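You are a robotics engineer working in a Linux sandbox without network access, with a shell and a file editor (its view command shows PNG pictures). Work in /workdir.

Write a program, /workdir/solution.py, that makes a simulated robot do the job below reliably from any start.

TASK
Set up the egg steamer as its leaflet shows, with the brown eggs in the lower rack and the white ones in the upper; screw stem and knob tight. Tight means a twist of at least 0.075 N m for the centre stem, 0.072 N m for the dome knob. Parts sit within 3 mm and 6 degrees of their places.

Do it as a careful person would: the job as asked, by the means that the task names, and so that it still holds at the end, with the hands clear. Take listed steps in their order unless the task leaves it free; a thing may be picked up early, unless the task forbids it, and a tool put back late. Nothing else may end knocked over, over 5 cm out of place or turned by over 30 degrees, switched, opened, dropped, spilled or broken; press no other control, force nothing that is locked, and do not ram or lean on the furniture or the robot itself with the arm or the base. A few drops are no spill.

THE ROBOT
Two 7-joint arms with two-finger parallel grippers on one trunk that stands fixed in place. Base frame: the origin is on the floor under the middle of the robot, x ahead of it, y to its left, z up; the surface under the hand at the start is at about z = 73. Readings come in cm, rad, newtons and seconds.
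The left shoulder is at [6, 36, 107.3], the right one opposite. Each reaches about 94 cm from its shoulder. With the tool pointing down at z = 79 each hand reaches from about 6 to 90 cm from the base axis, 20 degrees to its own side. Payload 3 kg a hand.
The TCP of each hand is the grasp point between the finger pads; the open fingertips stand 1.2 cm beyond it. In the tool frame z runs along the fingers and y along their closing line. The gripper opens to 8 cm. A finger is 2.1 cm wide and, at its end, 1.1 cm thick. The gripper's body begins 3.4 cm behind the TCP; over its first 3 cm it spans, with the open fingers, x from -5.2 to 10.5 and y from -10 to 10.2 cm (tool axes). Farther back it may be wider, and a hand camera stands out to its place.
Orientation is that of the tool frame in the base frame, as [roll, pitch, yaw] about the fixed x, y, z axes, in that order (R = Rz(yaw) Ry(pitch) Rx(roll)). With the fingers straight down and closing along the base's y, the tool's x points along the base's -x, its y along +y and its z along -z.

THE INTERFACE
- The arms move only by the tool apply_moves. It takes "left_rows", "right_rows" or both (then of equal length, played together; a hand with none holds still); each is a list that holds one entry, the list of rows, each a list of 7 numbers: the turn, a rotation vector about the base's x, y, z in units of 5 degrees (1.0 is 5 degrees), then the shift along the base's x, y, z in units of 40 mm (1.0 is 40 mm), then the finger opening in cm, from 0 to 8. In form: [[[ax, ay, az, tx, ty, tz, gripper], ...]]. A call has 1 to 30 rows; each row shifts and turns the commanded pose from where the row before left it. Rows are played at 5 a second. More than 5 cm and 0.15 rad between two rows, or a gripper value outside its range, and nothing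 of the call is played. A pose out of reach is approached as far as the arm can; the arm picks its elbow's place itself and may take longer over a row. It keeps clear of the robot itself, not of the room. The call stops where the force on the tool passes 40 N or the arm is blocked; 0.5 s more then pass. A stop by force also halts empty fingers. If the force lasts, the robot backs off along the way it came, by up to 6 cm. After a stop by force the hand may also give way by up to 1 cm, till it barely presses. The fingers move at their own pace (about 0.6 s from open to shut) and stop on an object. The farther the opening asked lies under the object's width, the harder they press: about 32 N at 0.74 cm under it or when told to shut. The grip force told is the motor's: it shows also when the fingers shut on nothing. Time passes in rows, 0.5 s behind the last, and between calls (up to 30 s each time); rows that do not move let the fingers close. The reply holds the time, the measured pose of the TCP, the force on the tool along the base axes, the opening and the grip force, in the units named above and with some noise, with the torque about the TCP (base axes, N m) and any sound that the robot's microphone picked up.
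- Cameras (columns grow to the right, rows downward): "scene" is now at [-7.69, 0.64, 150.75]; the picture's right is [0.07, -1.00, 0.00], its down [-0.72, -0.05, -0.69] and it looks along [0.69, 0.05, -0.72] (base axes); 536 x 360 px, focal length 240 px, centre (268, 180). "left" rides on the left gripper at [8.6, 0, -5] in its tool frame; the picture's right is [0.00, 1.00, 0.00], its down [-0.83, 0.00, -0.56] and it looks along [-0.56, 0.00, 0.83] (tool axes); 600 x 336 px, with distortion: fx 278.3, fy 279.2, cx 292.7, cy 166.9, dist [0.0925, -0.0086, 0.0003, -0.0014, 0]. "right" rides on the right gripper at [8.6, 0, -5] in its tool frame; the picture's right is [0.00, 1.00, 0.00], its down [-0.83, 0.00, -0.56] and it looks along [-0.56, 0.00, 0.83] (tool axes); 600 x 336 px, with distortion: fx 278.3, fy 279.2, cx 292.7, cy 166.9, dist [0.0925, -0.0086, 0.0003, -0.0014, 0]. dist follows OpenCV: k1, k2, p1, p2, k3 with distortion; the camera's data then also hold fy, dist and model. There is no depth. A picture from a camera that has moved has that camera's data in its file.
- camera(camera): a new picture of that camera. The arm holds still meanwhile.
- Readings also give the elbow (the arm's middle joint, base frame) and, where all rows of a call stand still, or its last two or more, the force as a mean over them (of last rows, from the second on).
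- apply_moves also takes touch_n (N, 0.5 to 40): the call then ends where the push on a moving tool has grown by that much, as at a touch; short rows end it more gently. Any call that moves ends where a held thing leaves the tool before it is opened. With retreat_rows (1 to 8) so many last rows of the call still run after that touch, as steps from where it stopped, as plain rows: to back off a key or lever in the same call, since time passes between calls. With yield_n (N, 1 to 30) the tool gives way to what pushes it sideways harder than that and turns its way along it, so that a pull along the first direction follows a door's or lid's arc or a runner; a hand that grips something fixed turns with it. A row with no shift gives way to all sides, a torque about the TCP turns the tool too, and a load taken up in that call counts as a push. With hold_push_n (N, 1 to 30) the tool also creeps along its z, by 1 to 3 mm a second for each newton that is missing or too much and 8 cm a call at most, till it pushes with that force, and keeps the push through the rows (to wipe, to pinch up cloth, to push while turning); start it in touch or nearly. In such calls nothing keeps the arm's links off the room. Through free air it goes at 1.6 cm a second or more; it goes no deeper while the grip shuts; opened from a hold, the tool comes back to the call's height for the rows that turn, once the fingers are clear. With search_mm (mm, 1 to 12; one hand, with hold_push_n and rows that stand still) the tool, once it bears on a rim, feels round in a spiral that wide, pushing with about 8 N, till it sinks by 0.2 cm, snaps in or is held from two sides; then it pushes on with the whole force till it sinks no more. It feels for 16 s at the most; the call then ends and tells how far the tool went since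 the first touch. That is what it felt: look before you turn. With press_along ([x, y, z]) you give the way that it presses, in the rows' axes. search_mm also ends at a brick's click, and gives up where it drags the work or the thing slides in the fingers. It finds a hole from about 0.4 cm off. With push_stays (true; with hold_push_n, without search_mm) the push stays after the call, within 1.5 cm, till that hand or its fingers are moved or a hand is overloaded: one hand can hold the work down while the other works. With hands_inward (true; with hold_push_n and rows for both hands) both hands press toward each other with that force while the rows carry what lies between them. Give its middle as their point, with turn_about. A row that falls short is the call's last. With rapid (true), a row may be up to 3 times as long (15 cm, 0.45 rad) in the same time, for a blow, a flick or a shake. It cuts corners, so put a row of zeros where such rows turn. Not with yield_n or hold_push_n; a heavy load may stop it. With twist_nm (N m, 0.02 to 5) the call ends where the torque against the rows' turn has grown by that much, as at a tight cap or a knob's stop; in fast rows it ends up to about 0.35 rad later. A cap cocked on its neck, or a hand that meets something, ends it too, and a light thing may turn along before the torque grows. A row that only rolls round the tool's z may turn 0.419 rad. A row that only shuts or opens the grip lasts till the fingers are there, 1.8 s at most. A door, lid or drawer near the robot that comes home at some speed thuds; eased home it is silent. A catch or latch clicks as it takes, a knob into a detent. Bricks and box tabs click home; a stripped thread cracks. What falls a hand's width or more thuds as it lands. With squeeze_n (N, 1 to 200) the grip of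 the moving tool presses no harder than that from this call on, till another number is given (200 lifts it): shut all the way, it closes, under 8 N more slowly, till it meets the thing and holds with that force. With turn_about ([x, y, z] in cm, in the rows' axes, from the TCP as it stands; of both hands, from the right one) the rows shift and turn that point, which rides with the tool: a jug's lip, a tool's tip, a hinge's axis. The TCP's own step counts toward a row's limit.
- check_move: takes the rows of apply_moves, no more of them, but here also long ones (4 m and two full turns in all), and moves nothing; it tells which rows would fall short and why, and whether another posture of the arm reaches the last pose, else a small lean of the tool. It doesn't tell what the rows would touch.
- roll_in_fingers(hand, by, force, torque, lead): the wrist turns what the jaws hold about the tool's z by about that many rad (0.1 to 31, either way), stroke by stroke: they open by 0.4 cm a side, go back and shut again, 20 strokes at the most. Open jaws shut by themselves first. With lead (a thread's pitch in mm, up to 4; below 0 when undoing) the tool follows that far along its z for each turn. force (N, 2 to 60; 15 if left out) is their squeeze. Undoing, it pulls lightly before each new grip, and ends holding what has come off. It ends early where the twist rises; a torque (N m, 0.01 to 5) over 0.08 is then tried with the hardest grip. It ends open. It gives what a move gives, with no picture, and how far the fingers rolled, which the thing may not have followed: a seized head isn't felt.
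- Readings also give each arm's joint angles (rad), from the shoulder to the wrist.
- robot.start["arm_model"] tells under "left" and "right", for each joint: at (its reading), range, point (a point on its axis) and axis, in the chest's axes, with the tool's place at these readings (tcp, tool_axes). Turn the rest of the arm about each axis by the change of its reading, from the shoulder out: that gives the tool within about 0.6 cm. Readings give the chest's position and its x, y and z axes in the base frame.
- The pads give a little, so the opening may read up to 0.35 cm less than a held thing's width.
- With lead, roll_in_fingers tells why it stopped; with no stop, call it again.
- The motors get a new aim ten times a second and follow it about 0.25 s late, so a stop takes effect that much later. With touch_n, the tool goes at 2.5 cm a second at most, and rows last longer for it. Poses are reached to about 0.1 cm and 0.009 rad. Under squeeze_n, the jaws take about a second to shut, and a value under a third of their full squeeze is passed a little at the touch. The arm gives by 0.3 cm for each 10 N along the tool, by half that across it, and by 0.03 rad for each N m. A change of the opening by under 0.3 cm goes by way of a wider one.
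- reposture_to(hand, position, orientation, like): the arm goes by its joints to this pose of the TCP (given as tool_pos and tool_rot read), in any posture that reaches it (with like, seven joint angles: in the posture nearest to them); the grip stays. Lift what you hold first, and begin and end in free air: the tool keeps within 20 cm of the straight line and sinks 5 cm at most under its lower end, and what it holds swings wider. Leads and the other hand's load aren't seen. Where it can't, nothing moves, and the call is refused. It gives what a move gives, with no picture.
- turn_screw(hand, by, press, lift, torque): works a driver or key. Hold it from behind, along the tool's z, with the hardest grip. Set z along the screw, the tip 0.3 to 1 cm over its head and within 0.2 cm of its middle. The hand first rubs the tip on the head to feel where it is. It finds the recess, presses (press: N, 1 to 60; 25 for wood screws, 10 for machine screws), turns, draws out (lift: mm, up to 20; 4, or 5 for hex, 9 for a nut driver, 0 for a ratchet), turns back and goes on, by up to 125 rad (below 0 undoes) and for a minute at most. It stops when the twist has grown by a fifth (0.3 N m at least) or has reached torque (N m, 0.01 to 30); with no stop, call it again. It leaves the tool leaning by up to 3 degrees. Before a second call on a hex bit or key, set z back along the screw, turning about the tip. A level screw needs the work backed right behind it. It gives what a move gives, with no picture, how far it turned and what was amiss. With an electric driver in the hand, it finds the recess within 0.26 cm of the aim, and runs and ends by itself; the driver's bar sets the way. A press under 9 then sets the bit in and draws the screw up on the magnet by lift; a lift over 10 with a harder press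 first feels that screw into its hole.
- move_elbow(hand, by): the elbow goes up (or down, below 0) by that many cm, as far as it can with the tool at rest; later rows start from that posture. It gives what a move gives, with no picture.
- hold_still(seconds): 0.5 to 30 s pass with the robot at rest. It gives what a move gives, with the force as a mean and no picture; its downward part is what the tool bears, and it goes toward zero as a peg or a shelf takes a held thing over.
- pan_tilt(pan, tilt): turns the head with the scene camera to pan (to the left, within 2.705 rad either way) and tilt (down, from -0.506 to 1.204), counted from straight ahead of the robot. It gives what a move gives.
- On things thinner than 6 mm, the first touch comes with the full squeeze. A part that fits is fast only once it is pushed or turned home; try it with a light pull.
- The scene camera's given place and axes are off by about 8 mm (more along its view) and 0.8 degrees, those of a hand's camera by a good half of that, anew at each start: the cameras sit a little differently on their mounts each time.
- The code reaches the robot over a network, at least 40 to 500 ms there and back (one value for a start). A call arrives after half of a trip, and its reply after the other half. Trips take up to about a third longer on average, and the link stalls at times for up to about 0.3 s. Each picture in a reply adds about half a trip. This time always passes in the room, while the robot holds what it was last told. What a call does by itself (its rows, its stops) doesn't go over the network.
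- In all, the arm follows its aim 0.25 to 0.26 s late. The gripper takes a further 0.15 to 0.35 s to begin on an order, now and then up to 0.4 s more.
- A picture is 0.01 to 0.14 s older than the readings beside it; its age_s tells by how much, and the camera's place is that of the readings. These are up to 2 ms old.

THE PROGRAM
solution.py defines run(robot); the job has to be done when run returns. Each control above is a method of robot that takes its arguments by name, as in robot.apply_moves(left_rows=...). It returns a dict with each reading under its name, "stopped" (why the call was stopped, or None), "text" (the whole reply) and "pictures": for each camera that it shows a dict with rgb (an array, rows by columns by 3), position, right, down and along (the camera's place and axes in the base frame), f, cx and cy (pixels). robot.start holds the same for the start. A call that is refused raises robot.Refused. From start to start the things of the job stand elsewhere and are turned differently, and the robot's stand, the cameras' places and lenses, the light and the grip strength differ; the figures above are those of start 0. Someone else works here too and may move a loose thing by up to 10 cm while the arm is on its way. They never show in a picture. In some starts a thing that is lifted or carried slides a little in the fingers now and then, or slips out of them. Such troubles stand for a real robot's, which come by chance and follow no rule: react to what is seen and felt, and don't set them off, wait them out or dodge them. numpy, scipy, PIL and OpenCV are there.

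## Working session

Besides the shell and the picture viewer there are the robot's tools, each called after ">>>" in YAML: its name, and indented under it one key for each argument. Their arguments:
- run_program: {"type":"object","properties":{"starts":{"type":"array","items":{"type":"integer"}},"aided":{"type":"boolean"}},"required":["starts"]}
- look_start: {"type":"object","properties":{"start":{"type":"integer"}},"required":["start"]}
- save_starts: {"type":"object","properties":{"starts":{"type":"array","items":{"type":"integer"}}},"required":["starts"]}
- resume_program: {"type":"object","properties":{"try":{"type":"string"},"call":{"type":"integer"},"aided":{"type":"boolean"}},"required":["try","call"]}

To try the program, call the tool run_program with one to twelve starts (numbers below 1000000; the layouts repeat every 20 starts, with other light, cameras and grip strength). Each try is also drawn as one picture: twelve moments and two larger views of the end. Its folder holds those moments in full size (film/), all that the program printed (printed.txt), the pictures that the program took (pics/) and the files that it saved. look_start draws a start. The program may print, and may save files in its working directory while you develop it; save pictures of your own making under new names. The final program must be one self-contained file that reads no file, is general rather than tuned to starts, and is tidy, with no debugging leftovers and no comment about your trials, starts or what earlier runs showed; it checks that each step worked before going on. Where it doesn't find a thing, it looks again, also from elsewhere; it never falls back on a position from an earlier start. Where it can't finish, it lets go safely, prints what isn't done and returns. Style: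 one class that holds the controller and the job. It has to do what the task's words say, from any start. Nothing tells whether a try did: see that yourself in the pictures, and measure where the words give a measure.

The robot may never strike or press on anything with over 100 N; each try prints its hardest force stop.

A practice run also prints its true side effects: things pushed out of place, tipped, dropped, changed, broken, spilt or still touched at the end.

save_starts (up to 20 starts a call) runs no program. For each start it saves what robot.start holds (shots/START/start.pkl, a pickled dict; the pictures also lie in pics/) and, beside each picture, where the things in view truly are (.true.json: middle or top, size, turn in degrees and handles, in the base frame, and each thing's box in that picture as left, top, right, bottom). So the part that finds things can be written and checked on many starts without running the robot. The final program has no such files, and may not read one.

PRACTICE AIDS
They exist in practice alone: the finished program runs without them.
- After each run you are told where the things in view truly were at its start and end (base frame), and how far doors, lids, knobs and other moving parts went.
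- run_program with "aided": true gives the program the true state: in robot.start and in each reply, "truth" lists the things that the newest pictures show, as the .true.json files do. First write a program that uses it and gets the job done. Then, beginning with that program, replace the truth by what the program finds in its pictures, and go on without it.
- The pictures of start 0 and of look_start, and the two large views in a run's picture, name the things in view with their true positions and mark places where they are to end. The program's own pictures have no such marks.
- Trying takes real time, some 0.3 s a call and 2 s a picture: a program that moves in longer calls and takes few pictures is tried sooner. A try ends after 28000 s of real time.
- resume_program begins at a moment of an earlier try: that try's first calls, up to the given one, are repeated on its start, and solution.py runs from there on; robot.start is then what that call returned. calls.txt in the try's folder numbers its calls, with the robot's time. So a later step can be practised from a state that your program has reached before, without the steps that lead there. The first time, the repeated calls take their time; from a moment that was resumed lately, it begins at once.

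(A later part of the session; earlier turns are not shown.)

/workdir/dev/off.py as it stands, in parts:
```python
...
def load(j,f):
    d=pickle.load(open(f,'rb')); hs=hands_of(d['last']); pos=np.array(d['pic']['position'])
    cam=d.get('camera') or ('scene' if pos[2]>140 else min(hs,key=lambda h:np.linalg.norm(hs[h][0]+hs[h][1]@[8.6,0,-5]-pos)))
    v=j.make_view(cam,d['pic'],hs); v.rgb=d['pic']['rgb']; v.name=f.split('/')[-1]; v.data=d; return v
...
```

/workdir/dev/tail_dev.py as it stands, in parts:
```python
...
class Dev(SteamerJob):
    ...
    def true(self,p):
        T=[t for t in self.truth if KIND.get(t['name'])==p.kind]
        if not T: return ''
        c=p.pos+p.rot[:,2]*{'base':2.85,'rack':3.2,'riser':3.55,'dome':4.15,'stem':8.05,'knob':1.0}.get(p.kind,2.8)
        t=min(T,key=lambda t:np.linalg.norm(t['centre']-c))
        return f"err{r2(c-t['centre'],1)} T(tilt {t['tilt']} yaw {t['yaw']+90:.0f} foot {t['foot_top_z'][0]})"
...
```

```bash
cd /workdir; echo == 37; grep -n -B8 -A16 "Setback" runs/035_start37/printed.txt | cut -c1-260; echo == 35; grep -n -B8 -A16 "Setback" runs/035_start35/printed.txt | cut -c1-260; sed -n 1,75p src/b_vision.py
```

```text
== 37
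106-[392 v61 t759] lower 9.81 True h 10.52 p [66.11, 1.53, 88.28] yaw 46 F [-0.8, -0.5, -0.1] Mz 0.02 w 4.06 11.1
107-[393 v61 t761] press 0.0 0 h 10.25 p [66.08, 1.46, 88.01] yaw 46 F [0.0, -0.3, 3.3] Mz -0.01 w 4.06 11.3
108-[403 v64 t774] inspect white True [-0.04, -0.01, 0.0] tilt 1.6 yaw -70 sh 0.79/119 err[0.0, -0.0, 0.0] T(tilt 1 yaw -72 foot 84.5) | base [69.21, 4.63, 74.25] err[0.0, 0.0, 0.1] T(tilt 0 yaw 1 foot 74.2)
109-[403 v64 t774] inspect white True [0.04, -0.08, 0.1] tilt 1.3 yaw -0 sh 0.83/191 err[0.0, -0.0, 0.1] T(tilt 2 yaw 0 foot 84.5) | base [69.21, 4.64, 74.25] err[0.0, 0.0, 0.1] T(tilt 0 yaw 1 foot 74.2)
110-[403 v64 t774] inspect white True [0.07, 0.01, 0.12] tilt 3.1 yaw 1 sh 0.84/192 err[0.1, 0.0, 0.1] T(tilt 1 yaw 0 foot 84.5) | base [69.2, 4.63, 74.25] err[-0.0, 0.0, 0.1] T(tilt 0 yaw 1 foot 74.2)
111-[403 v64 t774] inspect white True [-0.02, 0.03, 0.08] tilt 1.6 yaw 70 sh 0.92/142 err[0.0, -0.1, 0.1] T(tilt 1 yaw 69 foot 84.5) | base [69.2, 4.63, 74.25] err[-0.0, 0.0, 0.1] T(tilt 0 yaw 1 foot 74.2)
112-=== white done at call 403 t 773.9 cpu 145 q [0.5, -0.0, -0.6, 2.3, -0.0, 0.9, -0.2] [1.1, 0.8, -0.7, 1.1, 0.4, 1.3, 1.4]
113-[407 v65 t800] there dome d [-0.02, 0.08, 0.04] tilt 0.0 yaw 0 sh 1.00/59 err[-0.1, -0.0, 0.1] T(tilt 0 yaw 0 foot 74.2)
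114:Setback at "put the dome on": the fingers did not shut on the dome
115-=== setback412 done at call 412 t 808.9 cpu 145 q [0.4, 0.3, -0.4, 2.4, 0.3, 0.4, -0.7] [0.3, -0.0, -0.5, 2.3, -0.0, 0.9, -0.2]
116-[421 v68 t821] there knob d [-0.02, 0.05, 0.01] tilt 0.0 yaw 0 sh 0.88/85 err[-0.1, 0.0, 0.0] T(tilt 0 yaw 0 foot 74.2)
117-[421 v68 t821] found dome False [54.55, 28.31, 74.22] tilt 0.0 yaw -0 sh 0.98/133 err[-0.0, 0.0, 0.1] T(tilt 0 yaw 1 foot 74.2) | base [69.2, 4.63, 74.25] err[-0.0, 0.0, 0.1] T(tilt 0 yaw 1 foot 74.2)
118-[423 v69 t826] there dome d [-0.02, 0.01, 0.01] tilt 0.0 yaw -0 sh 1.00/58 err[-0.0, 0.0, 0.1] T(tilt 0 yaw 1 foot 74.2)
119-[428 v69 t834] took 0.0 dome  p [54.53, 28.22, 82.74] yaw -30 F [0.0, 0.1, -0.6] Mz 0.04 w 2.75 25.0
120-   ! 430 apply_moves ['heard: thud', 'stopped in row 10 (left hand): the held thing left the tool; the commanded pose is now the measured one']
121:Setback at "put the dome on": the dome has left the fingers
122-=== setback430 done at call 430 t 837.8 cpu 147 q [0.3, -0.1, -0.1, 2.2, -0.0, 1.0, -0.3] [0.3, -0.0, -0.5, 2.3, -0.0, 0.9, -0.2]
123-[439 v72 t850] there knob d [-0.02, 0.04, 0.02] tilt 0.0 yaw 0 sh 0.86/104 err[-0.1, 0.0, 0.0] T(tilt 0 yaw 0 foot 74.2)
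124-[439 v72 t850] found dome False [55.28, 29.2, 74.21] tilt 0.0 yaw 0 sh 1.00/139 err[-0.0, -0.0, 0.1] T(tilt 0 yaw 2 foot 74.2) | base [69.2, 4.63, 74.25] err[-0.0, 0.0, 0.1] T(tilt 0 yaw 1 foot 74.2)
125-[441 v73 t854] there dome d [-0.01, 0.01, 0.03] tilt 0.0 yaw 0 sh 1.00/59 err[-0.0, -0.0, 0.1] T(tilt 0 yaw 2 foot 74.2)
126-[444 v73 t860] took 0.0 dome  p [55.23, 29.15, 82.73] yaw -30 F [-0.5, -1.1, 1.1] Mz -0.08 w 2.72 23.8
127-[449 v75 t869] load dome d [-0.04, 0.04, -0.0] tilt 0.4 yaw 1 sh 0.85/46 err[-0.1, 0.1, 0.0] T(tilt 0 yaw 2 foot 97.4) | base [69.17, 4.62, 74.26] 0.68
128-[452 v77 t873] load dome d [-0.03, 0.03, 0.02] tilt 0.4 yaw 0 sh 0.76/46 err[-0.1, 0.0, 0.0] T(tilt 0 yaw 2 foot 90.7) | base [69.18, 4.65, 74.26] 0.67
129-[456 v77 t882] lower 12.8 False h 12.85 p [69.12, 4.57, 95.61] yaw -30 F [-0.1, 0.1, -0.5] Mz -0.01 w 2.72 23.6
130-[457 v77 t886] lower 11.0 True h 11.39 p [69.18, 4.46, 94.15] yaw -30 F [1.1, -0.2, -0.8] Mz 0.0 w 2.72 23.9
131-[458 v77 t888] press 0.0 0 h 11.39 p [69.18, 4.46, 94.15] yaw -30 F [-0.1, 0.0, 2.6] Mz -0.03 w 2.72 24.0
132-[464 v79 t893] inspect dome True [0.02, -0.16, -0.06] tilt 0.0 yaw 0 sh 0.99/81 err[-0.0, 0.1, 0.1] T(tilt 0 yaw 2 foot 85.6) | base [69.17, 4.63, 74.27] err[-0.0, 0.0, 0.1] T(tilt 0 yaw 1 foot 74.2)
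133-=== dome done at call 464 t 893.1 cpu 155 q [0.4, 0.6, 0.1, 1.5, -0.1, 1.1, -0.0] [0.6, -0.0, -0.2, 2.1, 0.4, 0.8, -1.0]
134-[466 v80 t900] there knob d [0.08, 0.02, -0.02] tilt 0.0 yaw 0 sh 0.59/79 err[-0.1, 0.0, 0.0] T(tilt 0 yaw 0 foot 74.2)
135-[471 v80 t908] took 0.0 knob  p [58.97, 19.49, 75.7] yaw -30 F [0.9, 0.9, 0.0] Mz 0.01 w 3.11 18.7
136-[477 v82 t916] load knob d [0.03, -0.02, 0.05] tilt 0.1 yaw 1 sh 0.86/50 err[0.0, 0.1, -0.0] T(tilt 0 yaw 0 foot 96.4) | base [69.18, 4.64, 74.28] 0.64
137-[481 v82 t924] lower 19.7 True h 20.26 p [69.18, 4.58, 95.98] yaw -30 F [0.7, -0.3, 0.2] Mz 0.0 w 3.11 18.5
== 35
123-[434 v72 t843] press 0.0 0 h 20.25 p [69.07, 3.37, 96.11] yaw -30 F [-1.5, 0.0, 3.1] Mz -0.01 w 3.12 18.3
124-[437 v72 t848] press 0.0 0 h 20.29 p [69.07, 3.34, 96.15] yaw 88 F [-0.2, -0.7, 3.4] Mz 0.0 w 3.12 18.0
125-[439 v72 t854] first 0.0 0 h 20.20 p [69.1, 3.33, 96.06] yaw -216 F [0.6, -0.2, 3.6] Mz -0.02 w 3.16 6.4
126-[441 v72 t858] pull 20.198 0 h 20.20 p [69.1, 3.34, 96.06] yaw -215 F [1.0, 0.0, 0.7] Mz 0.0 w 3.1 18.7
127-[447 v72 t870] stroke 245.472 False  p [69.06, 3.35, 96.11] yaw -220 F [0.4, -0.1, 0.6] Mz -0.03 w 3.13 9.0
128-[454 v72 t883] stroke 242.206 False  p [69.15, 3.33, 96.0] yaw -222 F [-1.5, -0.2, 2.6] Mz 0.0 w 3.04 4.1
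129-[461 v72 t897] stroke 241.576 False  p [69.07, 3.4, 95.96] yaw -223 F [-1.4, 0.6, 2.3] Mz -0.02 w 3.14 5.6
130-   ! 467 apply_moves ['stopped in row 1 (left hand): the held thing left the tool; the commanded pose is now the measured one']
131:Setback at "screw the knob tight": stopped in row 1 (left hand): the held thing left the tool; the commanded pose is now the measured one
132-=== setback467 done at call 467 t 907.1 cpu 155 q [0.5, 0.6, -0.1, 1.5, 0.0, 1.0, 0.8] [1.3, -0.1, -1.0, 2.1, 0.4, 0.8, -1.0]
133-[477 v75 t923] inspect knob True [-0.03, -0.01, 0.0] tilt 0.0 yaw -0 sh 0.98/103 err[-0.0, 0.0, 0.1] T(tilt 0 yaw 166 foot 94.2) | base [69.12, 3.34, 74.34] err[0.0, 0.0, 0.2] T(tilt 0 yaw 0 foot 74.2)
134-[479 v76 t933] there knob d [0.04, 0.01, 0.02] tilt 0.0 yaw -0 sh 1.00/66 err[-0.0, 0.0, 0.1] T(tilt 0 yaw 166 foot 94.2)
135-[487 v76 t949] stroke 254.582 False  p [69.13, 3.31, 95.63] yaw -225 F [0.5, 0.2, 0.5] Mz -0.05 w 3.13 5.0
136-[494 v76 t961] stroke 240.889 False  p [69.13, 3.33, 95.63] yaw -225 F [-0.6, 0.1, 1.8] Mz 0.0 w 3.17 5.5
137-[500 v76 t974] stroke 240.488 False  p [69.08, 3.33, 95.56] yaw -225 F [-1.0, 1.6, 1.9] Mz 0.03 w 3.06 3.5
138-[507 v76 t987] stroke 240.201 False  p [69.09, 3.33, 95.53] yaw -225 F [1.6, 0.8, 1.3] Mz 0.02 w 3.14 9.5
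139-[514 v76 t1000] stroke 240.774 False  p [69.12, 3.32, 95.55] yaw -225 F [-0.2, 0.9, 0.8] Mz 0.05 w 3.16 9.2
140-[521 v76 t1010] stroke 240.201 True  p [69.12, 3.35, 95.56] yaw -28 F [-1.2, 0.2, 1.1] Mz -0.05 w 3.03 7.2
141-[531 v76 t1022] twist -0.008 0  p [69.1, 3.32, 95.59] yaw 33 F [-0.5, 0.1, -0.7] Mz -0.04 w 3.12 15.0
142-[532 v76 t1030] home 0.15 True  p [69.09, 3.34, 95.59] yaw 5 F [-0.6, 1.2, 1.2] Mz -0.09 w 3.12 15.6
143-[539 v78 t1038] inspect knob True [0.01, -0.01, -0.12] tilt 0.0 yaw -0 sh 1.00/92 err[0.0, 0.0, 0.0] T(tilt 0 yaw -38 foot 93.9) | base [69.13, 3.35, 74.35] err[0.0, 0.0, 0.2] T(tilt 0 yaw 0 foot 74.2)
144-=== knob done at call 539 t 1037.9 cpu 164 q [0.4, 0.6, 0.1, 1.4, -0.1, 1.2, -0.0] [1.2, -0.1, -0.9, 2.1, 0.4, 0.8, -1.0]
145-END 10
class SteamerJob:
    """The controller and the job."""

    def __init__(self, robot):
        self.robot = robot
        self.readings = dict(robot.start)
        self.openings = {hand: float(np.clip(robot.start[f'{hand}_width'], 0, 8)) for hand in SIDE}
        self.postures = {hand: list(robot.start[f'{hand}_joint angles']) for hand in SIDE}
        self.wrist_ranges = {hand: robot.start['arm_model'][hand]['range'][6] for hand in SIDE}
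        self.sights = {hand: np.array([picture['position'] - self.pose(hand)[0], picture['along']]) @ self.pose(hand)[1]
                       for hand, picture in robot.start['pictures'].items() if hand in SIDE}
        self.mounts = {hand: np.zeros(6) for hand in SIDE}
        self.parts = []
        self.base = None
        self.grip = None
        self.doubted = None  # the part in work, which may be anywhere if something goes wrong
        self.spot = None  # where the work is going on
        self.floor = TABLE_HEIGHT + 1.0

    # ------------------------------------------------------------------ pictures

    def make_view(self, camera, picture, hands):
        """A picture with its tones and its camera; hands lists each hand's place, axes and opening."""
        rgb = picture['rgb'].astype(np.float32)
        pixels = rgb[::4, ::4].reshape(-1, 3)
        pixels = pixels[(pixels.min(axis=1) > 20) & (pixels.max(axis=1) < 245)]
        grey = np.median(pixels / pixels.mean(axis=1, keepdims=True), axis=0)
        red, green, blue = cv2.split(cv2.GaussianBlur(rgb / (255 * grey).astype(np.float32), (0, 0), 0.6))
        light = (red + green + blue) / 3
        axes = np.array([picture['right'], picture['down'], picture['along']], float).T
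        return Record(camera=camera, hands=hands, maps={}, place=np.array(picture['position'], float),
                      axes=Rotation.from_matrix(axes).as_matrix(), size=np.array(light.shape[::-1]),
                      focal=np.array([picture['f'], picture.get('fy', picture['f'])], float),
                      centre=np.array([picture['cx'], picture['cy']], float),
                      lens=np.array(picture.get('dist', np.zeros(5)), float),
                      tones=[1.5 * green - blue - 0.5 * red, 1.5 * (red - 1.5 * green + 0.5 * blue), light, -light, light,
                             light], redness=red - 0.5 * (green + blue))

    def eye(self, view):
        """Place and axes of a view's camera, with the error of its mount taken out."""
        mount = self.mounts[view.camera]
        return view.place + view.axes @ mount[:3], view.axes @ turn(mount[3:])

    def project(self, view, points):
        """Pixels of points; those outside the lens's field land far off the picture."""
        place, axes = self.eye(view)
        x, y, depth = axes.T @ np.reshape(points - place, (-1, 3)).T
        x, y = (np.clip(side / np.maximum(depth, 1e-3), -2, 2) for side in (x, y))
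        k1, k2, p1, p2, k3 = view.lens
        square = x * x + y * y
        gain = 1 + square * (k1 + square * (k2 + square * k3))
        gain += 2 * (p1 * y + p2 * x)
        bent = np.array([x * gain + p2 * square, y * gain + p1 * square])
        return np.reshape(bent.T * view.focal + view.centre, (*np.shape(points)[:-1], 2))

    def in_picture(self, view, pixels, margin=3):
        column, row = pixels[..., 0], pixels[..., 1]
        return (column > margin) & (row > margin) & (column < view.size[0] - 1 - margin) \
            & (row < view.size[1] - 1 - margin)

    def hidden_by_hands(self, view, points):
        eye = self.eye(view)[0]
        hidden = np.zeros(len(points), bool)
        for hand, (place, axes, opening) in view.hands.items():
            boxes = np.concatenate([finger_boxes(opening), HAND_BOXES[:2 if hand == view.camera else None]])
            hidden |= hidden_by_boxes((points - place) @ axes, (eye - place) @ axes, boxes)
        return hidden

    def visible_outline(self, view, part, others):
        """The outline points that a view can see: places, pixels, outward normals in the picture, tones."""
        eye = self.eye(view)[0]
        points, tangents, outward, tones = outline(part, eye, view.focal[0])
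        normals = unit(np.cross(tangents, eye - points))
        normals *= np.sign(np.sum(normals * outward, axis=1, keepdims=True))
        pixels = self.project(view, points)
```

```bash
cd /workdir; sed -n 411,426p runs/035_start34/calls.txt | cut -c1-420; echo; sed -n 404,432p runs/035_start37/calls.txt | cut -c1-300; ls runs/035_start34 | head -30
```

```text
411 763.4 s camera
412 782.6 s apply_moves
413 784.5 s apply_moves
414 784.5 s camera
415 788.3 s apply_moves
416 789.1 s apply_moves
417 790.0 s apply_moves
418 791.8 s apply_moves
419 794.0 s apply_moves
420 794.0 s camera
421 796.9 s apply_moves
422 797.0 s camera
423 799.6 s apply_moves
424 799.7 s camera
425 803.6 s apply_moves
426 803.7 s camera

404 795.1 s apply_moves
405 797.4 s reposture_to
406 800.0 s apply_moves
407 800.1 s camera
408 803.4 s apply_moves
409 804.5 s apply_moves
410 805.5 s apply_moves
411 806.5 s apply_moves
412 808.9 s apply_moves
413 809.9 s apply_moves
414 810.9 s apply_moves
415 812.7 s apply_moves
416 814.9 s apply_moves
417 815.0 s camera
418 817.9 s apply_moves
419 818.0 s camera
420 820.7 s apply_moves
421 820.8 s camera
422 825.6 s apply_moves
423 825.7 s camera
424 829.0 s apply_moves
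425 830.0 s apply_moves
426 831.1 s apply_moves
427 832.1 s apply_moves
428 833.9 s apply_moves
429 835.1 s apply_moves
430 837.8 s apply_moves
431 839.0 s apply_moves
432 840.0 s apply_moves
calls.txt
film
film.png
pics
printed.txt
solution.py
state_brown.pkl
state_dome.pkl
state_knob.pkl
state_orient.pkl
state_rack1.pkl
state_rack2.pkl
state_riser.pkl
state_setback415.pkl
state_stem.pkl
state_survey.pkl
state_white.pkl
v001.pkl
v002.pkl
v003.pkl
v004.pkl
v005.pkl
v006.pkl
v007.pkl
v008.pkl
v009.pkl
v010.pkl
v011.pkl
v012.pkl
v013.pkl
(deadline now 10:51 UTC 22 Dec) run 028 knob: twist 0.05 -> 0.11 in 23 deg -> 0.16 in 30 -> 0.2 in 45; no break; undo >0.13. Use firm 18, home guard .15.
slides (start5) = straight drops 0.4-0.65 cm, caught by measure_load. Brown edge tone R-1.5G+.5B much better; egg tilt: fit position first then tilt (rms 1.2 deg).
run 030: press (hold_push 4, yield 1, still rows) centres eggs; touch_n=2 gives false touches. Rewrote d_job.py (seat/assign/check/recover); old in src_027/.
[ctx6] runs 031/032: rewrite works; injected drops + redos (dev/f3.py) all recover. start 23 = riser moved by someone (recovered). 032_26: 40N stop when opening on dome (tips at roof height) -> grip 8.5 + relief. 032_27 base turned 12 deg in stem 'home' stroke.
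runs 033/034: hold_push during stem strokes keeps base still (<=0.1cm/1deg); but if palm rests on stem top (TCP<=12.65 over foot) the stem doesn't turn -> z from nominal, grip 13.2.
```

```bash
cd /workdir; cat > /tmp/st.py <<'E'
import pickle,sys,numpy as np
d=pickle.load(open(sys.argv[1],'rb'))
R=d['readings']
print(R['text'][:1500])
print('floor',d['floor'])
for p in d['parts']: print(p.kind,np.round(p.pos,2),p.placed)
E
python /tmp/st.py runs/035_start34/state_setback415.pkl; python /tmp/st.py runs/035_start37/state_setback412.pkl | head -30
```

```text
clock: 788.3
left_tool_pos: [55.37, 35.9, 82.46]
left_tool_rot: [3.14, 0.0, 2.618]
left_force: [0.9, 0.5, 0.4]
left_moment: [-0.01, 0.0, -0.02]
left_width: 4.6
left_finger_force: 0.0
left_joint angles: [0.443, 0.34, -0.401, 2.407, 0.307, 0.438, -0.74]
left_elbow: [23.51, 31.24, 134.65]
right_tool_pos: [55.7, -45.96, 101.39]
right_tool_rot: [3.138, -0.003, 3.14]
right_force: [0.3, 0.2, -0.2]
right_moment: [0.0, 0.0, 0.01]
right_width: 7.99
right_finger_force: 0.0
right_joint angles: [0.871, -0.103, -1.056, 2.283, -0.108, 0.916, -0.117]
right_elbow: [12.01, -40.34, 139.08]
left joints allow a turn about the tool's z of: [3.84, -3.316]
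chest position: [-0.01, -0.02, 107.3]
chest axes: [[1.0, 0.0, 0.0], [0.0, 1.0, 0.0], [0.0, 0.0, 1.0]]
head pan, tilt: [0.138, 0.84]
stopped in row 14 (left hand): the force on the tool changed by as much as was asked; the commanded pose now lies on the row's line, as far along as the tool got
floor 74.19582351769829
rack [69.13  4.54 79.3 ] True
rack [69.2   4.61 85.65] True
base [69.19  4.53 74.26] True
riser [69.19  4.61 79.28] True
dome [55.43 35.93 74.2 ] False
brown [66.14  1.57 78.31] True
brown [72.19  7.43 78.27] True
brown [66.23  7.52 78.31] True
brown [72.18  1.55 78.3 ] True
white [72.19  7.48 84.63] True
white [66.28  7.56 84.66] True
white [66.16  1.57 84.64] True
white [72.2   1.55 84.63] True
stem [69.07  4.6  78.93] True
knob [59.01 19.48 74.2 ] False
cup [74.47 -8.8  74.2 ] False
cup [53.49 -8.89 74.2 ] False
cup [60.48 -8.86 74.2 ] False
cup [67.46 -8.83 74.2 ] False
cup [ 53.51 -15.68  74.2 ] False
cup [ 60.5  -15.65  74.2 ] False
cup [ 74.5  -15.61  74.2 ] False
cup [ 67.48 -15.63  74.2 ] False
holder [70.01 19.51 74.2 ] False
clock: 808.9
left_tool_pos: [55.31, 36.04, 82.63]
left_tool_rot: [-3.138, 0.002, 2.622]
left_force: [-0.4, 0.0, 0.2]
left_mean force: [0.04, 0.19, -0.05]
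left_moment: [-0.01, 0.0, 0.02]
left_width: 0.01
left_finger_force: 14.1
left_joint angles: [0.435, 0.332, -0.396, 2.41, 0.307, 0.443, -0.742]
left_elbow: [23.41, 31.4, 134.94]
right_tool_pos: [56.27, -45.75, 101.16]
right_tool_rot: [-3.141, -0.003, 3.139]
right_force: [-0.1, -0.1, -0.2]
right_mean force: [0.15, 0.11, -0.28]
right_moment: [-0.04, 0.01, -0.02]
right_width: 7.98
right_finger_force: 0.0
right_joint angles: [0.281, -0.038, -0.469, 2.271, -0.023, 0.908, -0.173]
right_elbow: [13.07, -37.86, 139.3]
left joints allow a turn about the tool's z of: [3.84, -3.316]
chest position: [0.0, -0.01, 107.31]
chest axes: [[1.0, 0.0, 0.0], [0.0, 1.0, 0.0], [0.0, 0.0, 1.0]]
head pan, tilt: [0.042, 0.784]
floor 74.2092592631364
rack [69.23  4.56 79.21] True
rack [69.22  4.62 85.6 ] True
base [69.2   4.63 74.25] True
riser [69.28  4.67 79.22] True
dome [55.34 35.98 74.21] False
brown [72.14  7.52 78.25] True
```

```bash
cd /workdir; for s in 32 36 30; do echo == $s; sed -n '1,/=== stem/p' runs/035_start$s/printed.txt | cut -c1-230; done; echo; sed -n '136,$p' runs/035_start34/printed.txt | cut -c1-230
```

```text
== 32
=== survey done at call 18 t 16.1 cpu 45 q [0.4, 0.0, 0.0, 2.4, -0.1, 0.7, 0.9] [0.0, -0.1, 0.2, 2.5, 0.1, 0.7, -0.3]
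[20 v13 t49] there stem d [-0.05, 0.05, 0.05] tilt 0.0 yaw 0 sh 0.88/105 err[-0.0, -0.0, 0.1] T(tilt 0 yaw 0 foot 74.5)
[24 v13 t56] took 0.0 stem  p [69.97, 19.55, 87.72] yaw -30 F [-0.5, 0.9, -0.3] Mz 0.02 w 1.31 22.5
[29 v15 t63] load stem d [-0.02, -0.04, 0.02] tilt 0.2 yaw 0 sh 0.84/170 err[-0.0, -0.0, 0.0] T(tilt 0 yaw 0 foot 86.2) | base [69.03, 4.46, 74.26] 0.84
[32 v17 t66] load stem d [-0.02, 0.02, 0.0] tilt 0.1 yaw 0 sh 0.92/166 err[0.0, -0.1, 0.1] T(tilt 0 yaw 0 foot 80.9) | base [69.02, 4.48, 74.26] 0.81
[36 v17 t74] lower 5.1 False h 5.17 p [68.96, 4.45, 92.57] yaw -30 F [-0.2, 1.0, -0.6] Mz -0.01 w 1.31 22.3
[37 v17 t75] lower 4.45 True h 5.05 p [68.97, 4.54, 92.45] yaw -30 F [-0.8, 1.2, 1.6] Mz 0.01 w 1.31 22.2
[38 v17 t77] press 0.0 0 h 5.05 p [68.96, 4.54, 92.45] yaw -30 F [-0.6, 0.1, 4.1] Mz -0.01 w 1.31 22.8
[41 v17 t83] press 0.0 0 h 5.04 p [69.18, 4.62, 92.44] yaw 79 F [0.7, 0.7, 2.8] Mz -0.01 w 1.28 23.2
[43 v17 t89] first 0.0 0 h 4.95 p [69.29, 4.67, 92.35] yaw -218 F [3.8, -0.2, 5.3] Mz -0.04 w 1.33 13.9
[45 v17 t93] pull 4.951 0 h 5.00 p [69.13, 4.66, 92.4] yaw -218 F [2.6, -0.1, -3.2] Mz 0.0 w 1.31 23.3
[51 v17 t105] stroke 245.014 False  p [69.33, 4.59, 92.33] yaw -223 F [4.9, 0.5, 4.6] Mz 0.03 w 1.3 13.1
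[58 v17 t120] stroke 241.003 False  p [69.29, 4.54, 92.3] yaw -223 F [3.2, 1.0, 5.4] Mz 0.0 w 1.27 13.3
[65 v17 t134] stroke 240.602 False  p [69.15, 4.45, 92.33] yaw -223 F [3.6, -0.7, 3.6] Mz -0.02 w 1.27 13.8
[72 v17 t148] stroke 240.488 False  p [69.2, 4.47, 92.19] yaw -223 F [2.9, 1.2, 4.6] Mz -0.01 w 1.3 13.9
[78 v17 t161] stroke 240.201 True  p [69.25, 4.62, 92.18] yaw -149 F [1.5, -2.7, -0.7] Mz 0.07 w 1.3 13.5
[87 v17 t173] twist 0.005 0  p [69.09, 4.49, 92.22] yaw 31 F [-0.4, 0.9, -0.8] Mz -0.01 w 1.28 23.3
[88 v17 t179] home 0.2 False  p [69.09, 4.6, 92.14] yaw 4 F [-3.1, 4.5, 7.0] Mz 0.12 w 1.28 23.3
[100 v17 t194] twist -0.0 0  p [69.03, 4.43, 92.17] yaw 31 F [0.1, 1.2, -0.2] Mz 0.0 w 1.3 23.7
[101 v17 t201] home 0.2 False  p [69.05, 4.59, 92.08] yaw 4 F [0.6, 4.1, 5.1] Mz 0.07 w 1.3 23.0
[111 v17 t213] twist -0.012 0  p [69.01, 4.51, 92.16] yaw 31 F [1.7, -1.5, -0.9] Mz -0.04 w 1.29 22.9
[112 v17 t217] home 0.095 True  p [69.06, 4.6, 92.07] yaw 15 F [-0.2, 0.4, 1.5] Mz -0.04 w 1.28 23.2
[119 v19 t224] inspect stem True [-0.01, 0.02, -0.02] tilt 0.1 yaw -0 sh 0.78/208 err[0.0, -0.0, -0.0] T(tilt 0 yaw 1 foot 78.8) | base [69.43, 4.64, 74.26] err[0.0, -0.1, 0.1] T(tilt 0 yaw 1 foot 74.2)
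=== stem done at call 119 t 223.8 cpu 47 q [0.4, 0.6, 0.1, 1.5, -0.1, 1.1, -0.0] [0.1, 0.1, 0.3, 2.2, 0.5, 0.6, -1.2]
== 36
=== survey done at call 18 t 13.4 cpu 47 q [0.4, 0.0, 0.0, 2.4, -0.1, 0.7, 1.0] [-0.0, -0.1, 0.2, 2.5, 0.1, 0.7, -0.3]
[20 v13 t46] there stem d [0.0, 0.04, 0.02] tilt 0.0 yaw 0 sh 0.89/102 err[-0.0, 0.0, 0.2] T(tilt 0 yaw 0 foot 74.5)
[22 v13 t50] took 0.0 stem  p [69.94, 19.55, 87.77] yaw -30 F [-0.8, 0.5, -0.2] Mz 0.0 w 1.28 20.0
[27 v15 t57] load stem d [-0.01, -0.03, -0.07] tilt 0.2 yaw -0 sh 0.92/172 err[0.1, -0.0, 0.0] T(tilt 0 yaw 0 foot 86.2) | base [69.0, 4.47, 74.31] 0.87
[30 v17 t59] load stem d [0.01, 0.03, 0.0] tilt 0.3 yaw -0 sh 0.93/167 err[0.0, -0.1, 0.0] T(tilt 0 yaw 0 foot 81.0) | base [69.02, 4.49, 74.3] 0.84
[34 v17 t66] lower 5.1 False h 5.00 p [68.86, 4.56, 92.52] yaw -30 F [1.7, -0.5, -2.4] Mz -0.03 w 1.28 21.4
[35 v17 t67] lower 4.45 True h 4.99 p [68.96, 4.54, 92.51] yaw -30 F [1.2, 0.6, -0.1] Mz 0.02 w 1.28 21.4
[36 v17 t70] press 0.0 0 h 4.99 p [68.96, 4.53, 92.51] yaw -30 F [0.9, 0.6, 2.5] Mz -0.02 w 1.28 20.6
[39 v17 t74] press 0.0 0 h 4.92 p [69.19, 4.53, 92.44] yaw 78 F [-0.6, 0.7, 3.5] Mz 0.03 w 1.27 21.4
[41 v17 t81] first 0.0 0 h 4.86 p [69.23, 4.54, 92.38] yaw -219 F [3.3, 1.4, 4.0] Mz -0.02 w 1.29 13.6
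[43 v17 t85] pull 4.857 0 h 4.87 p [69.21, 4.54, 92.39] yaw -219 F [2.5, 0.6, -0.3] Mz 0.0 w 1.27 21.2
[49 v17 t96] stroke 244.785 False  p [69.18, 4.49, 92.52] yaw -223 F [4.7, -1.4, 5.7] Mz -0.02 w 1.29 13.0
[55 v17 t109] stroke 240.717 False  p [69.18, 4.45, 92.4] yaw -224 F [4.1, -1.6, 5.2] Mz -0.05 w 1.31 12.3
[62 v17 t123] stroke 240.087 False  p [69.23, 4.41, 92.32] yaw -223 F [3.9, -0.9, 5.5] Mz -0.02 w 1.29 12.2
[69 v17 t138] stroke 240.774 False  p [69.16, 4.36, 92.28] yaw -223 F [3.8, -3.2, 4.7] Mz -0.02 w 1.31 12.5
[75 v17 t150] stroke 240.087 True  p [69.29, 4.63, 92.2] yaw -151 F [2.2, -1.9, 0.4] Mz 0.04 w 1.31 11.8
[85 v17 t162] twist -0.01 0  p [69.04, 4.4, 92.29] yaw 30 F [2.6, -2.6, 0.6] Mz 0.0 w 1.28 21.3
[86 v17 t168] home 0.2 False  p [69.04, 4.55, 92.23] yaw 2 F [-0.7, 1.4, 4.7] Mz 0.06 w 1.29 20.7
[96 v17 t178] twist -0.022 0  p [68.98, 4.38, 92.22] yaw 30 F [0.2, -2.8, 1.1] Mz -0.01 w 1.29 20.8
[97 v17 t183] home 0.2 False  p [69.02, 4.56, 92.14] yaw 2 F [-3.8, 1.8, 5.5] Mz 0.12 w 1.29 21.6
[108 v17 t195] twist -0.012 0  p [69.03, 4.41, 92.23] yaw 30 F [3.1, -2.3, -0.1] Mz -0.01 w 1.29 21.4
[109 v17 t199] home 0.095 True  p [69.05, 4.49, 92.13] yaw 15 F [0.3, 0.5, 0.2] Mz -0.04 w 1.24 21.1
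[116 v19 t205] inspect stem True [0.01, 0.03, 0.01] tilt 0.0 yaw 0 sh 0.86/207 err[0.0, -0.0, 0.1] T(tilt 0 yaw 1 foot 78.8) | base [69.4, 4.54, 74.29] err[-0.0, -0.1, 0.1] T(tilt 0 yaw 1 foot 74.2)
=== stem done at call 116 t 204.7 cpu 50 q [0.4, 0.6, 0.1, 1.5, -0.1, 1.1, -0.0] [0.1, 0.1, 0.3, 2.2, 0.5, 0.6, -1.2]
== 30
=== survey done at call 18 t 16.3 cpu 47 q [0.4, 0.0, 0.0, 2.3, -0.1, 0.7, 1.0] [-0.0, -0.1, 0.2, 2.5, 0.1, 0.7, -0.3]
[20 v13 t50] there stem d [-0.01, 0.05, 0.05] tilt 0.0 yaw 0 sh 0.86/111 err[-0.0, 0.0, 0.1] T(tilt 0 yaw 0 foot 74.5)
[24 v13 t58] took 0.0 stem  p [69.96, 19.54, 87.72] yaw -30 F [-0.5, 0.1, 0.2] Mz -0.02 w 1.28 23.4
[29 v15 t64] load stem d [-0.02, -0.01, 0.1] tilt 0.4 yaw 0 sh 0.87/175 err[-0.0, -0.0, 0.1] T(tilt 0 yaw 0 foot 86.3) | base [68.98, 4.49, 74.22] 0.82
[32 v17 t67] load stem d [-0.07, 0.06, 0.0] tilt 0.8 yaw -0 sh 0.93/170 err[0.0, 0.0, 0.1] T(tilt 0 yaw 0 foot 80.9) | base [69.02, 4.51, 74.22] 0.79
[36 v17 t75] lower 5.1 True h 5.11 p [68.99, 4.54, 92.44] yaw -30 F [-1.1, 0.9, -0.7] Mz -0.03 w 1.28 23.1
[37 v17 t78] press 0.0 0 h 5.11 p [68.96, 4.54, 92.44] yaw -30 F [0.7, 0.4, 3.8] Mz 0.01 w 1.28 23.2
[38 v17 t79] lower 4.45 True h 5.11 p [68.98, 4.54, 92.44] yaw -30 F [0.8, -0.6, 0.3] Mz 0.06 w 1.28 23.3
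[39 v17 t81] press 0.0 0 h 5.11 p [68.97, 4.55, 92.44] yaw -30 F [-0.7, -2.4, 3.0] Mz -0.02 w 1.28 23.2
[42 v17 t87] press 0.0 0 h 5.12 p [69.02, 4.57, 92.45] yaw 78 F [0.1, -0.5, 2.8] Mz 0.02 w 1.29 22.7
[44 v17 t93] first 0.0 0 h 5.01 p [68.97, 4.54, 92.34] yaw -218 F [0.5, 0.4, 4.1] Mz -0.01 w 1.29 12.6
[46 v17 t97] pull 5.006 0 h 5.01 p [68.96, 4.55, 92.34] yaw -218 F [1.9, -0.1, -0.7] Mz 0.02 w 1.27 23.0
[53 v17 t110] stroke 244.613 False  p [69.02, 4.55, 92.31] yaw -223 F [-2.0, 0.6, 4.6] Mz -0.01 w 1.3 10.8
[60 v17 t124] stroke 241.175 False  p [69.01, 4.57, 92.29] yaw -223 F [-4.4, 2.8, 5.8] Mz 0.01 w 1.32 11.4
[67 v17 t137] stroke 240.717 False  p [68.98, 4.55, 92.18] yaw -223 F [-0.8, 0.8, 5.8] Mz 0.01 w 1.3 11.2
[72 v17 t148] stroke 240.316 False  p [69.02, 4.52, 92.12] yaw -223 F [-2.2, 0.7, 5.3] Mz -0.02 w 1.3 11.4
[79 v17 t161] stroke 240.316 True  p [68.98, 4.51, 92.12] yaw -150 F [-0.5, 0.1, -0.6] Mz 0.06 w 1.28 11.5
[86 v17 t171] twist -0.017 0  p [69.04, 4.53, 92.1] yaw 31 F [-0.7, 2.8, 0.9] Mz -0.01 w 1.23 28.5
[87 v17 t177] home 0.2 False  p [69.06, 4.5, 92.05] yaw 3 F [-1.8, 1.7, 6.0] Mz 0.13 w 1.24 28.6
[97 v17 t190] twist 0.002 0  p [69.02, 4.51, 92.1] yaw 30 F [-0.2, 0.3, 0.5] Mz -0.01 w 1.28 28.2
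[98 v17 t196] home 0.2 True  p [69.06, 4.52, 92.05] yaw 10 F [0.1, 0.8, 0.0] Mz -0.02 w 1.29 28.5
[105 v19 t203] inspect stem True [-0.06, 0.05, 0.1] tilt 0.2 yaw -0 sh 0.88/216 err[-0.0, 0.1, 0.1] T(tilt 0 yaw 0 foot 78.8) | base [69.03, 4.52, 74.24] err[0.0, 0.0, 0.1] T(tilt 0 yaw 0 foot 74.2)
=== stem done at call 105 t 202.8 cpu 50 q [0.4, 0.6, 0.1, 1.5, -0.1, 1.1, -0.0] [0.1, 0.1, 0.3, 2.2, 0.5, 0.6, -1.2]

[466 v77 t872] lower 19.7 True h 20.49 p [69.23, 4.5, 96.27] yaw -30 F [-0.1, -0.4, -0.2] Mz -0.01 w 3.11 18.2
[467 v77 t875] press 0.0 0 h 20.24 p [69.15, 4.48, 96.02] yaw -30 F [-1.4, 0.6, 2.8] Mz -0.02 w 3.11 17.3
[470 v77 t880] press 0.0 0 h 20.24 p [69.14, 4.56, 96.02] yaw 79 F [-0.2, 0.3, 3.9] Mz -0.04 w 3.1 17.4
[472 v77 t886] first 0.0 0 h 20.16 p [69.05, 4.54, 95.94] yaw -219 F [-0.8, -0.8, 2.3] Mz 0.0 w 3.14 6.2
[474 v77 t889] pull 20.158 0 h 20.16 p [69.05, 4.55, 95.94] yaw -219 F [0.1, -0.4, -1.3] Mz -0.02 w 3.12 19.8
[481 v77 t902] stroke 244.384 False  p [69.17, 4.5, 96.16] yaw -223 F [-3.7, 4.4, 1.2] Mz -0.01 w 3.2 5.4
[488 v77 t915] stroke 241.29 False  p [69.27, 4.57, 96.07] yaw -223 F [-3.0, 4.3, 0.9] Mz 0.01 w 3.03 7.1
[494 v77 t928] stroke 240.774 False  p [69.23, 4.49, 95.87] yaw -223 F [-0.8, 0.2, 3.0] Mz 0.01 w 3.07 7.0
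[500 v77 t939] stroke 240.717 False  p [69.18, 4.51, 95.85] yaw -224 F [-3.8, 3.5, 0.8] Mz 0.02 w 3.15 6.1
[505 v77 t949] stroke 240.087 False  p [69.24, 4.59, 95.8] yaw -224 F [-3.8, 1.8, -0.6] Mz -0.01 w 3.15 6.9
[509 v77 t959] stroke 239.628 False  p [69.21, 4.56, 95.74] yaw -224 F [-4.1, 3.3, 1.1] Mz -0.01 w 3.03 4.2
[516 v77 t971] stroke 240.488 False  p [69.28, 4.44, 95.62] yaw -224 F [-0.2, -0.2, 2.6] Mz -0.01 w 3.06 6.0
[522 v77 t982] stroke 240.316 False  p [69.22, 4.51, 95.59] yaw -224 F [-2.0, 4.0, 1.4] Mz 0.01 w 3.11 5.0
[529 v77 t991] stroke 240.774 True  p [69.34, 4.51, 95.6] yaw -5 F [1.0, 0.3, -0.4] Mz 0.04 w 3.15 4.5
[539 v77 t1002] twist -0.017 0  p [69.22, 4.43, 95.67] yaw 55 F [-3.2, 0.9, 0.9] Mz -0.01 w 3.01 14.9
[540 v77 t1011] home 0.15 True  p [69.28, 4.62, 95.62] yaw 25 F [0.1, -0.5, -0.1] Mz -0.06 w 3.01 14.2
[547 v79 t1018] inspect knob True [-0.03, 0.09, -0.06] tilt 0.0 yaw -0 sh 0.79/91 err[0.0, -0.0, 0.0] T(tilt 0 yaw -29 foot 93.9) | base [69.45, 4.6, 74.29] err[0.1, -0.1, 0.1] T(tilt 0 yaw -4 foot 74.2)
=== knob done at call 547 t 1017.5 cpu 159 q [0.4, 0.5, 0.1, 1.4, -0.1, 1.2, -0.0] [1.3, -0.0, -1.0, 2.1, 0.4, 0.8, -1.0]
END 10
```

```bash
cd /workdir; python - <<'E'
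import json,glob
f=sorted(glob.glob('shots/0/**/*.true.json',recursive=True))
print(f)
d=json.load(open(f[-1]))
print(type(d))
for t in (d if isinstance(d,list) else d.get('things',d)): print(t if not isinstance(t,dict) else {k:v for k,v in t.items()})
E
tail -5 runs/035_start34/printed.txt | cut -c1-300
```

```text
['shots/0/pics/000_left.true.json', 'shots/0/pics/000_right.true.json', 'shots/0/pics/000_scene.true.json']
<class 'dict'>
{'name': 'steamer base', 'centre': [69.0, 4.5, 77.0], 'size': [15.2, 15.2, 5.7], 'yaw': -90.0, 'tilt': 0, 'foot_top_z': [74.2, 79.9], 'box': [255, 153, 290, 184]}
{'name': 'egg rack', 'centre': [72.4, -28.3, 77.4], 'size': [13.2, 13.2, 6.4], 'yaw': -90.0, 'tilt': 0, 'foot_top_z': [74.2, 80.6], 'box': [330, 160, 360, 182]}
{'name': 'brown egg', 'centre': [53.5, -8.9, 77.4], 'size': [4.2, 4.2, 5.6], 'yaw': -90.0, 'tilt': 0, 'foot_top_z': [74.6, 80.2], 'box': [299, 191, 310, 203]}
{'name': 'brown egg', 'centre': [60.5, -8.9, 77.4], 'size': [4.2, 4.2, 5.6], 'yaw': -90.0, 'tilt': 0, 'foot_top_z': [74.6, 80.2], 'box': [299, 178, 309, 190]}
{'name': 'brown egg', 'centre': [67.5, -8.9, 77.4], 'size': [4.2, 4.2, 5.6], 'yaw': -90.0, 'tilt': 0, 'foot_top_z': [74.6, 80.2], 'box': [298, 166, 308, 178]}
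{'name': 'brown egg', 'centre': [74.5, -8.9, 77.4], 'size': [4.2, 4.2, 5.6], 'yaw': -90.0, 'tilt': 0, 'foot_top_z': [74.6, 80.2], 'box': [298, 156, 308, 166]}
{'name': 'egg rack', 'centre': [55.6, -28.3, 77.4], 'size': [13.2, 13.2, 6.4], 'yaw': -90.0, 'tilt': 0, 'foot_top_z': [74.2, 80.6], 'box': [334, 188, 368, 214]}
{'name': 'white egg', 'centre': [53.5, -15.7, 77.4], 'size': [4.2, 4.2, 5.6], 'yaw': -90.0, 'tilt': 0, 'foot_top_z': [74.6, 80.2], 'box': [316, 192, 327, 204]}
{'name': 'white egg', 'centre': [60.5, -15.7, 77.4], 'size': [4.2, 4.2, 5.6], 'yaw': -90.0, 'tilt': 0, 'foot_top_z': [74.6, 80.2], 'box': [315, 179, 325, 191]}
{'name': 'white egg', 'centre': [67.5, -15.7, 77.4], 'size': [4.2, 4.2, 5.6], 'yaw': -90.0, 'tilt': 0, 'foot_top_z': [74.6, 80.2], 'box': [314, 167, 324, 178]}
{'name': 'white egg', 'centre': [74.5, -15.7, 77.4], 'size': [4.2, 4.2, 5.6], 'yaw': -90.0, 'tilt': 0, 'foot_top_z': [74.6, 80.2], 'box': [313, 156, 323, 167]}
{'name': 'riser ring', 'centre': [72.6, 36.0, 77.7], 'size': [15.0, 15.0, 7.1], 'yaw': -90.0, 'tilt': 0, 'foot_top_z': [74.2, 81.3], 'box': [186, 142, 222, 175]}
{'name': 'steamer dome', 'centre': [55.4, 36.0, 78.3], 'size': [14.3, 14.3, 8.3], 'yaw': -90.0, 'tilt': 0, 'foot_top_z': [74.2, 82.5], 'box': [176, 171, 213, 206]}
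{'name': 'centre stem', 'centre': [70.0, 19.5, 82.5], 'size': [1.4, 1.4, 16.1], 'yaw': -90.0, 'tilt': 0, 'foot_top_z': [74.5, 90.6], 'box': [236, 141, 241, 167]}
{'name': 'dome knob', 'centre': [59.0, 19.5, 75.2], 'size': [3.2, 3.0, 2.0], 'yaw': -90.0, 'tilt': 0, 'foot_top_z': [74.2, 76.2], 'box': [232, 183, 240, 191]}
{'name': 'pulp egg holder', 'centre': [64.0, -12.3, 75.1], 'size': [12.0, 26.0, 1.8], 'yaw': -90.0, 'tilt': 0, 'foot_top_z': [74.2, 76.0], 'box': [297, 162, 327, 208]}
[539 v77 t1002] twist -0.017 0  p [69.22, 4.43, 95.67] yaw 55 F [-3.2, 0.9, 0.9] Mz -0.01 w 3.01 14.9
[540 v77 t1011] home 0.15 True  p [69.28, 4.62, 95.62] yaw 25 F [0.1, -0.5, -0.1] Mz -0.06 w 3.01 14.2
[547 v79 t1018] inspect knob True [-0.03, 0.09, -0.06] tilt 0.0 yaw -0 sh 0.79/91 err[0.0, -0.0, 0.0] T(tilt 0 yaw -29 foot 93.9) | base [69.45, 4.6, 74.29] err[0.1, -0.1, 0.1] T(tilt 0 yaw -4 foot 74.2)
=== knob done at call 547 t 1017.5 cpu 159 q [0.4, 0.5, 0.1, 1.4, -0.1, 1.2, -0.0] [1.3, -0.0, -1.0, 2.1, 0.4, 0.8, -1.0]
END 10
```

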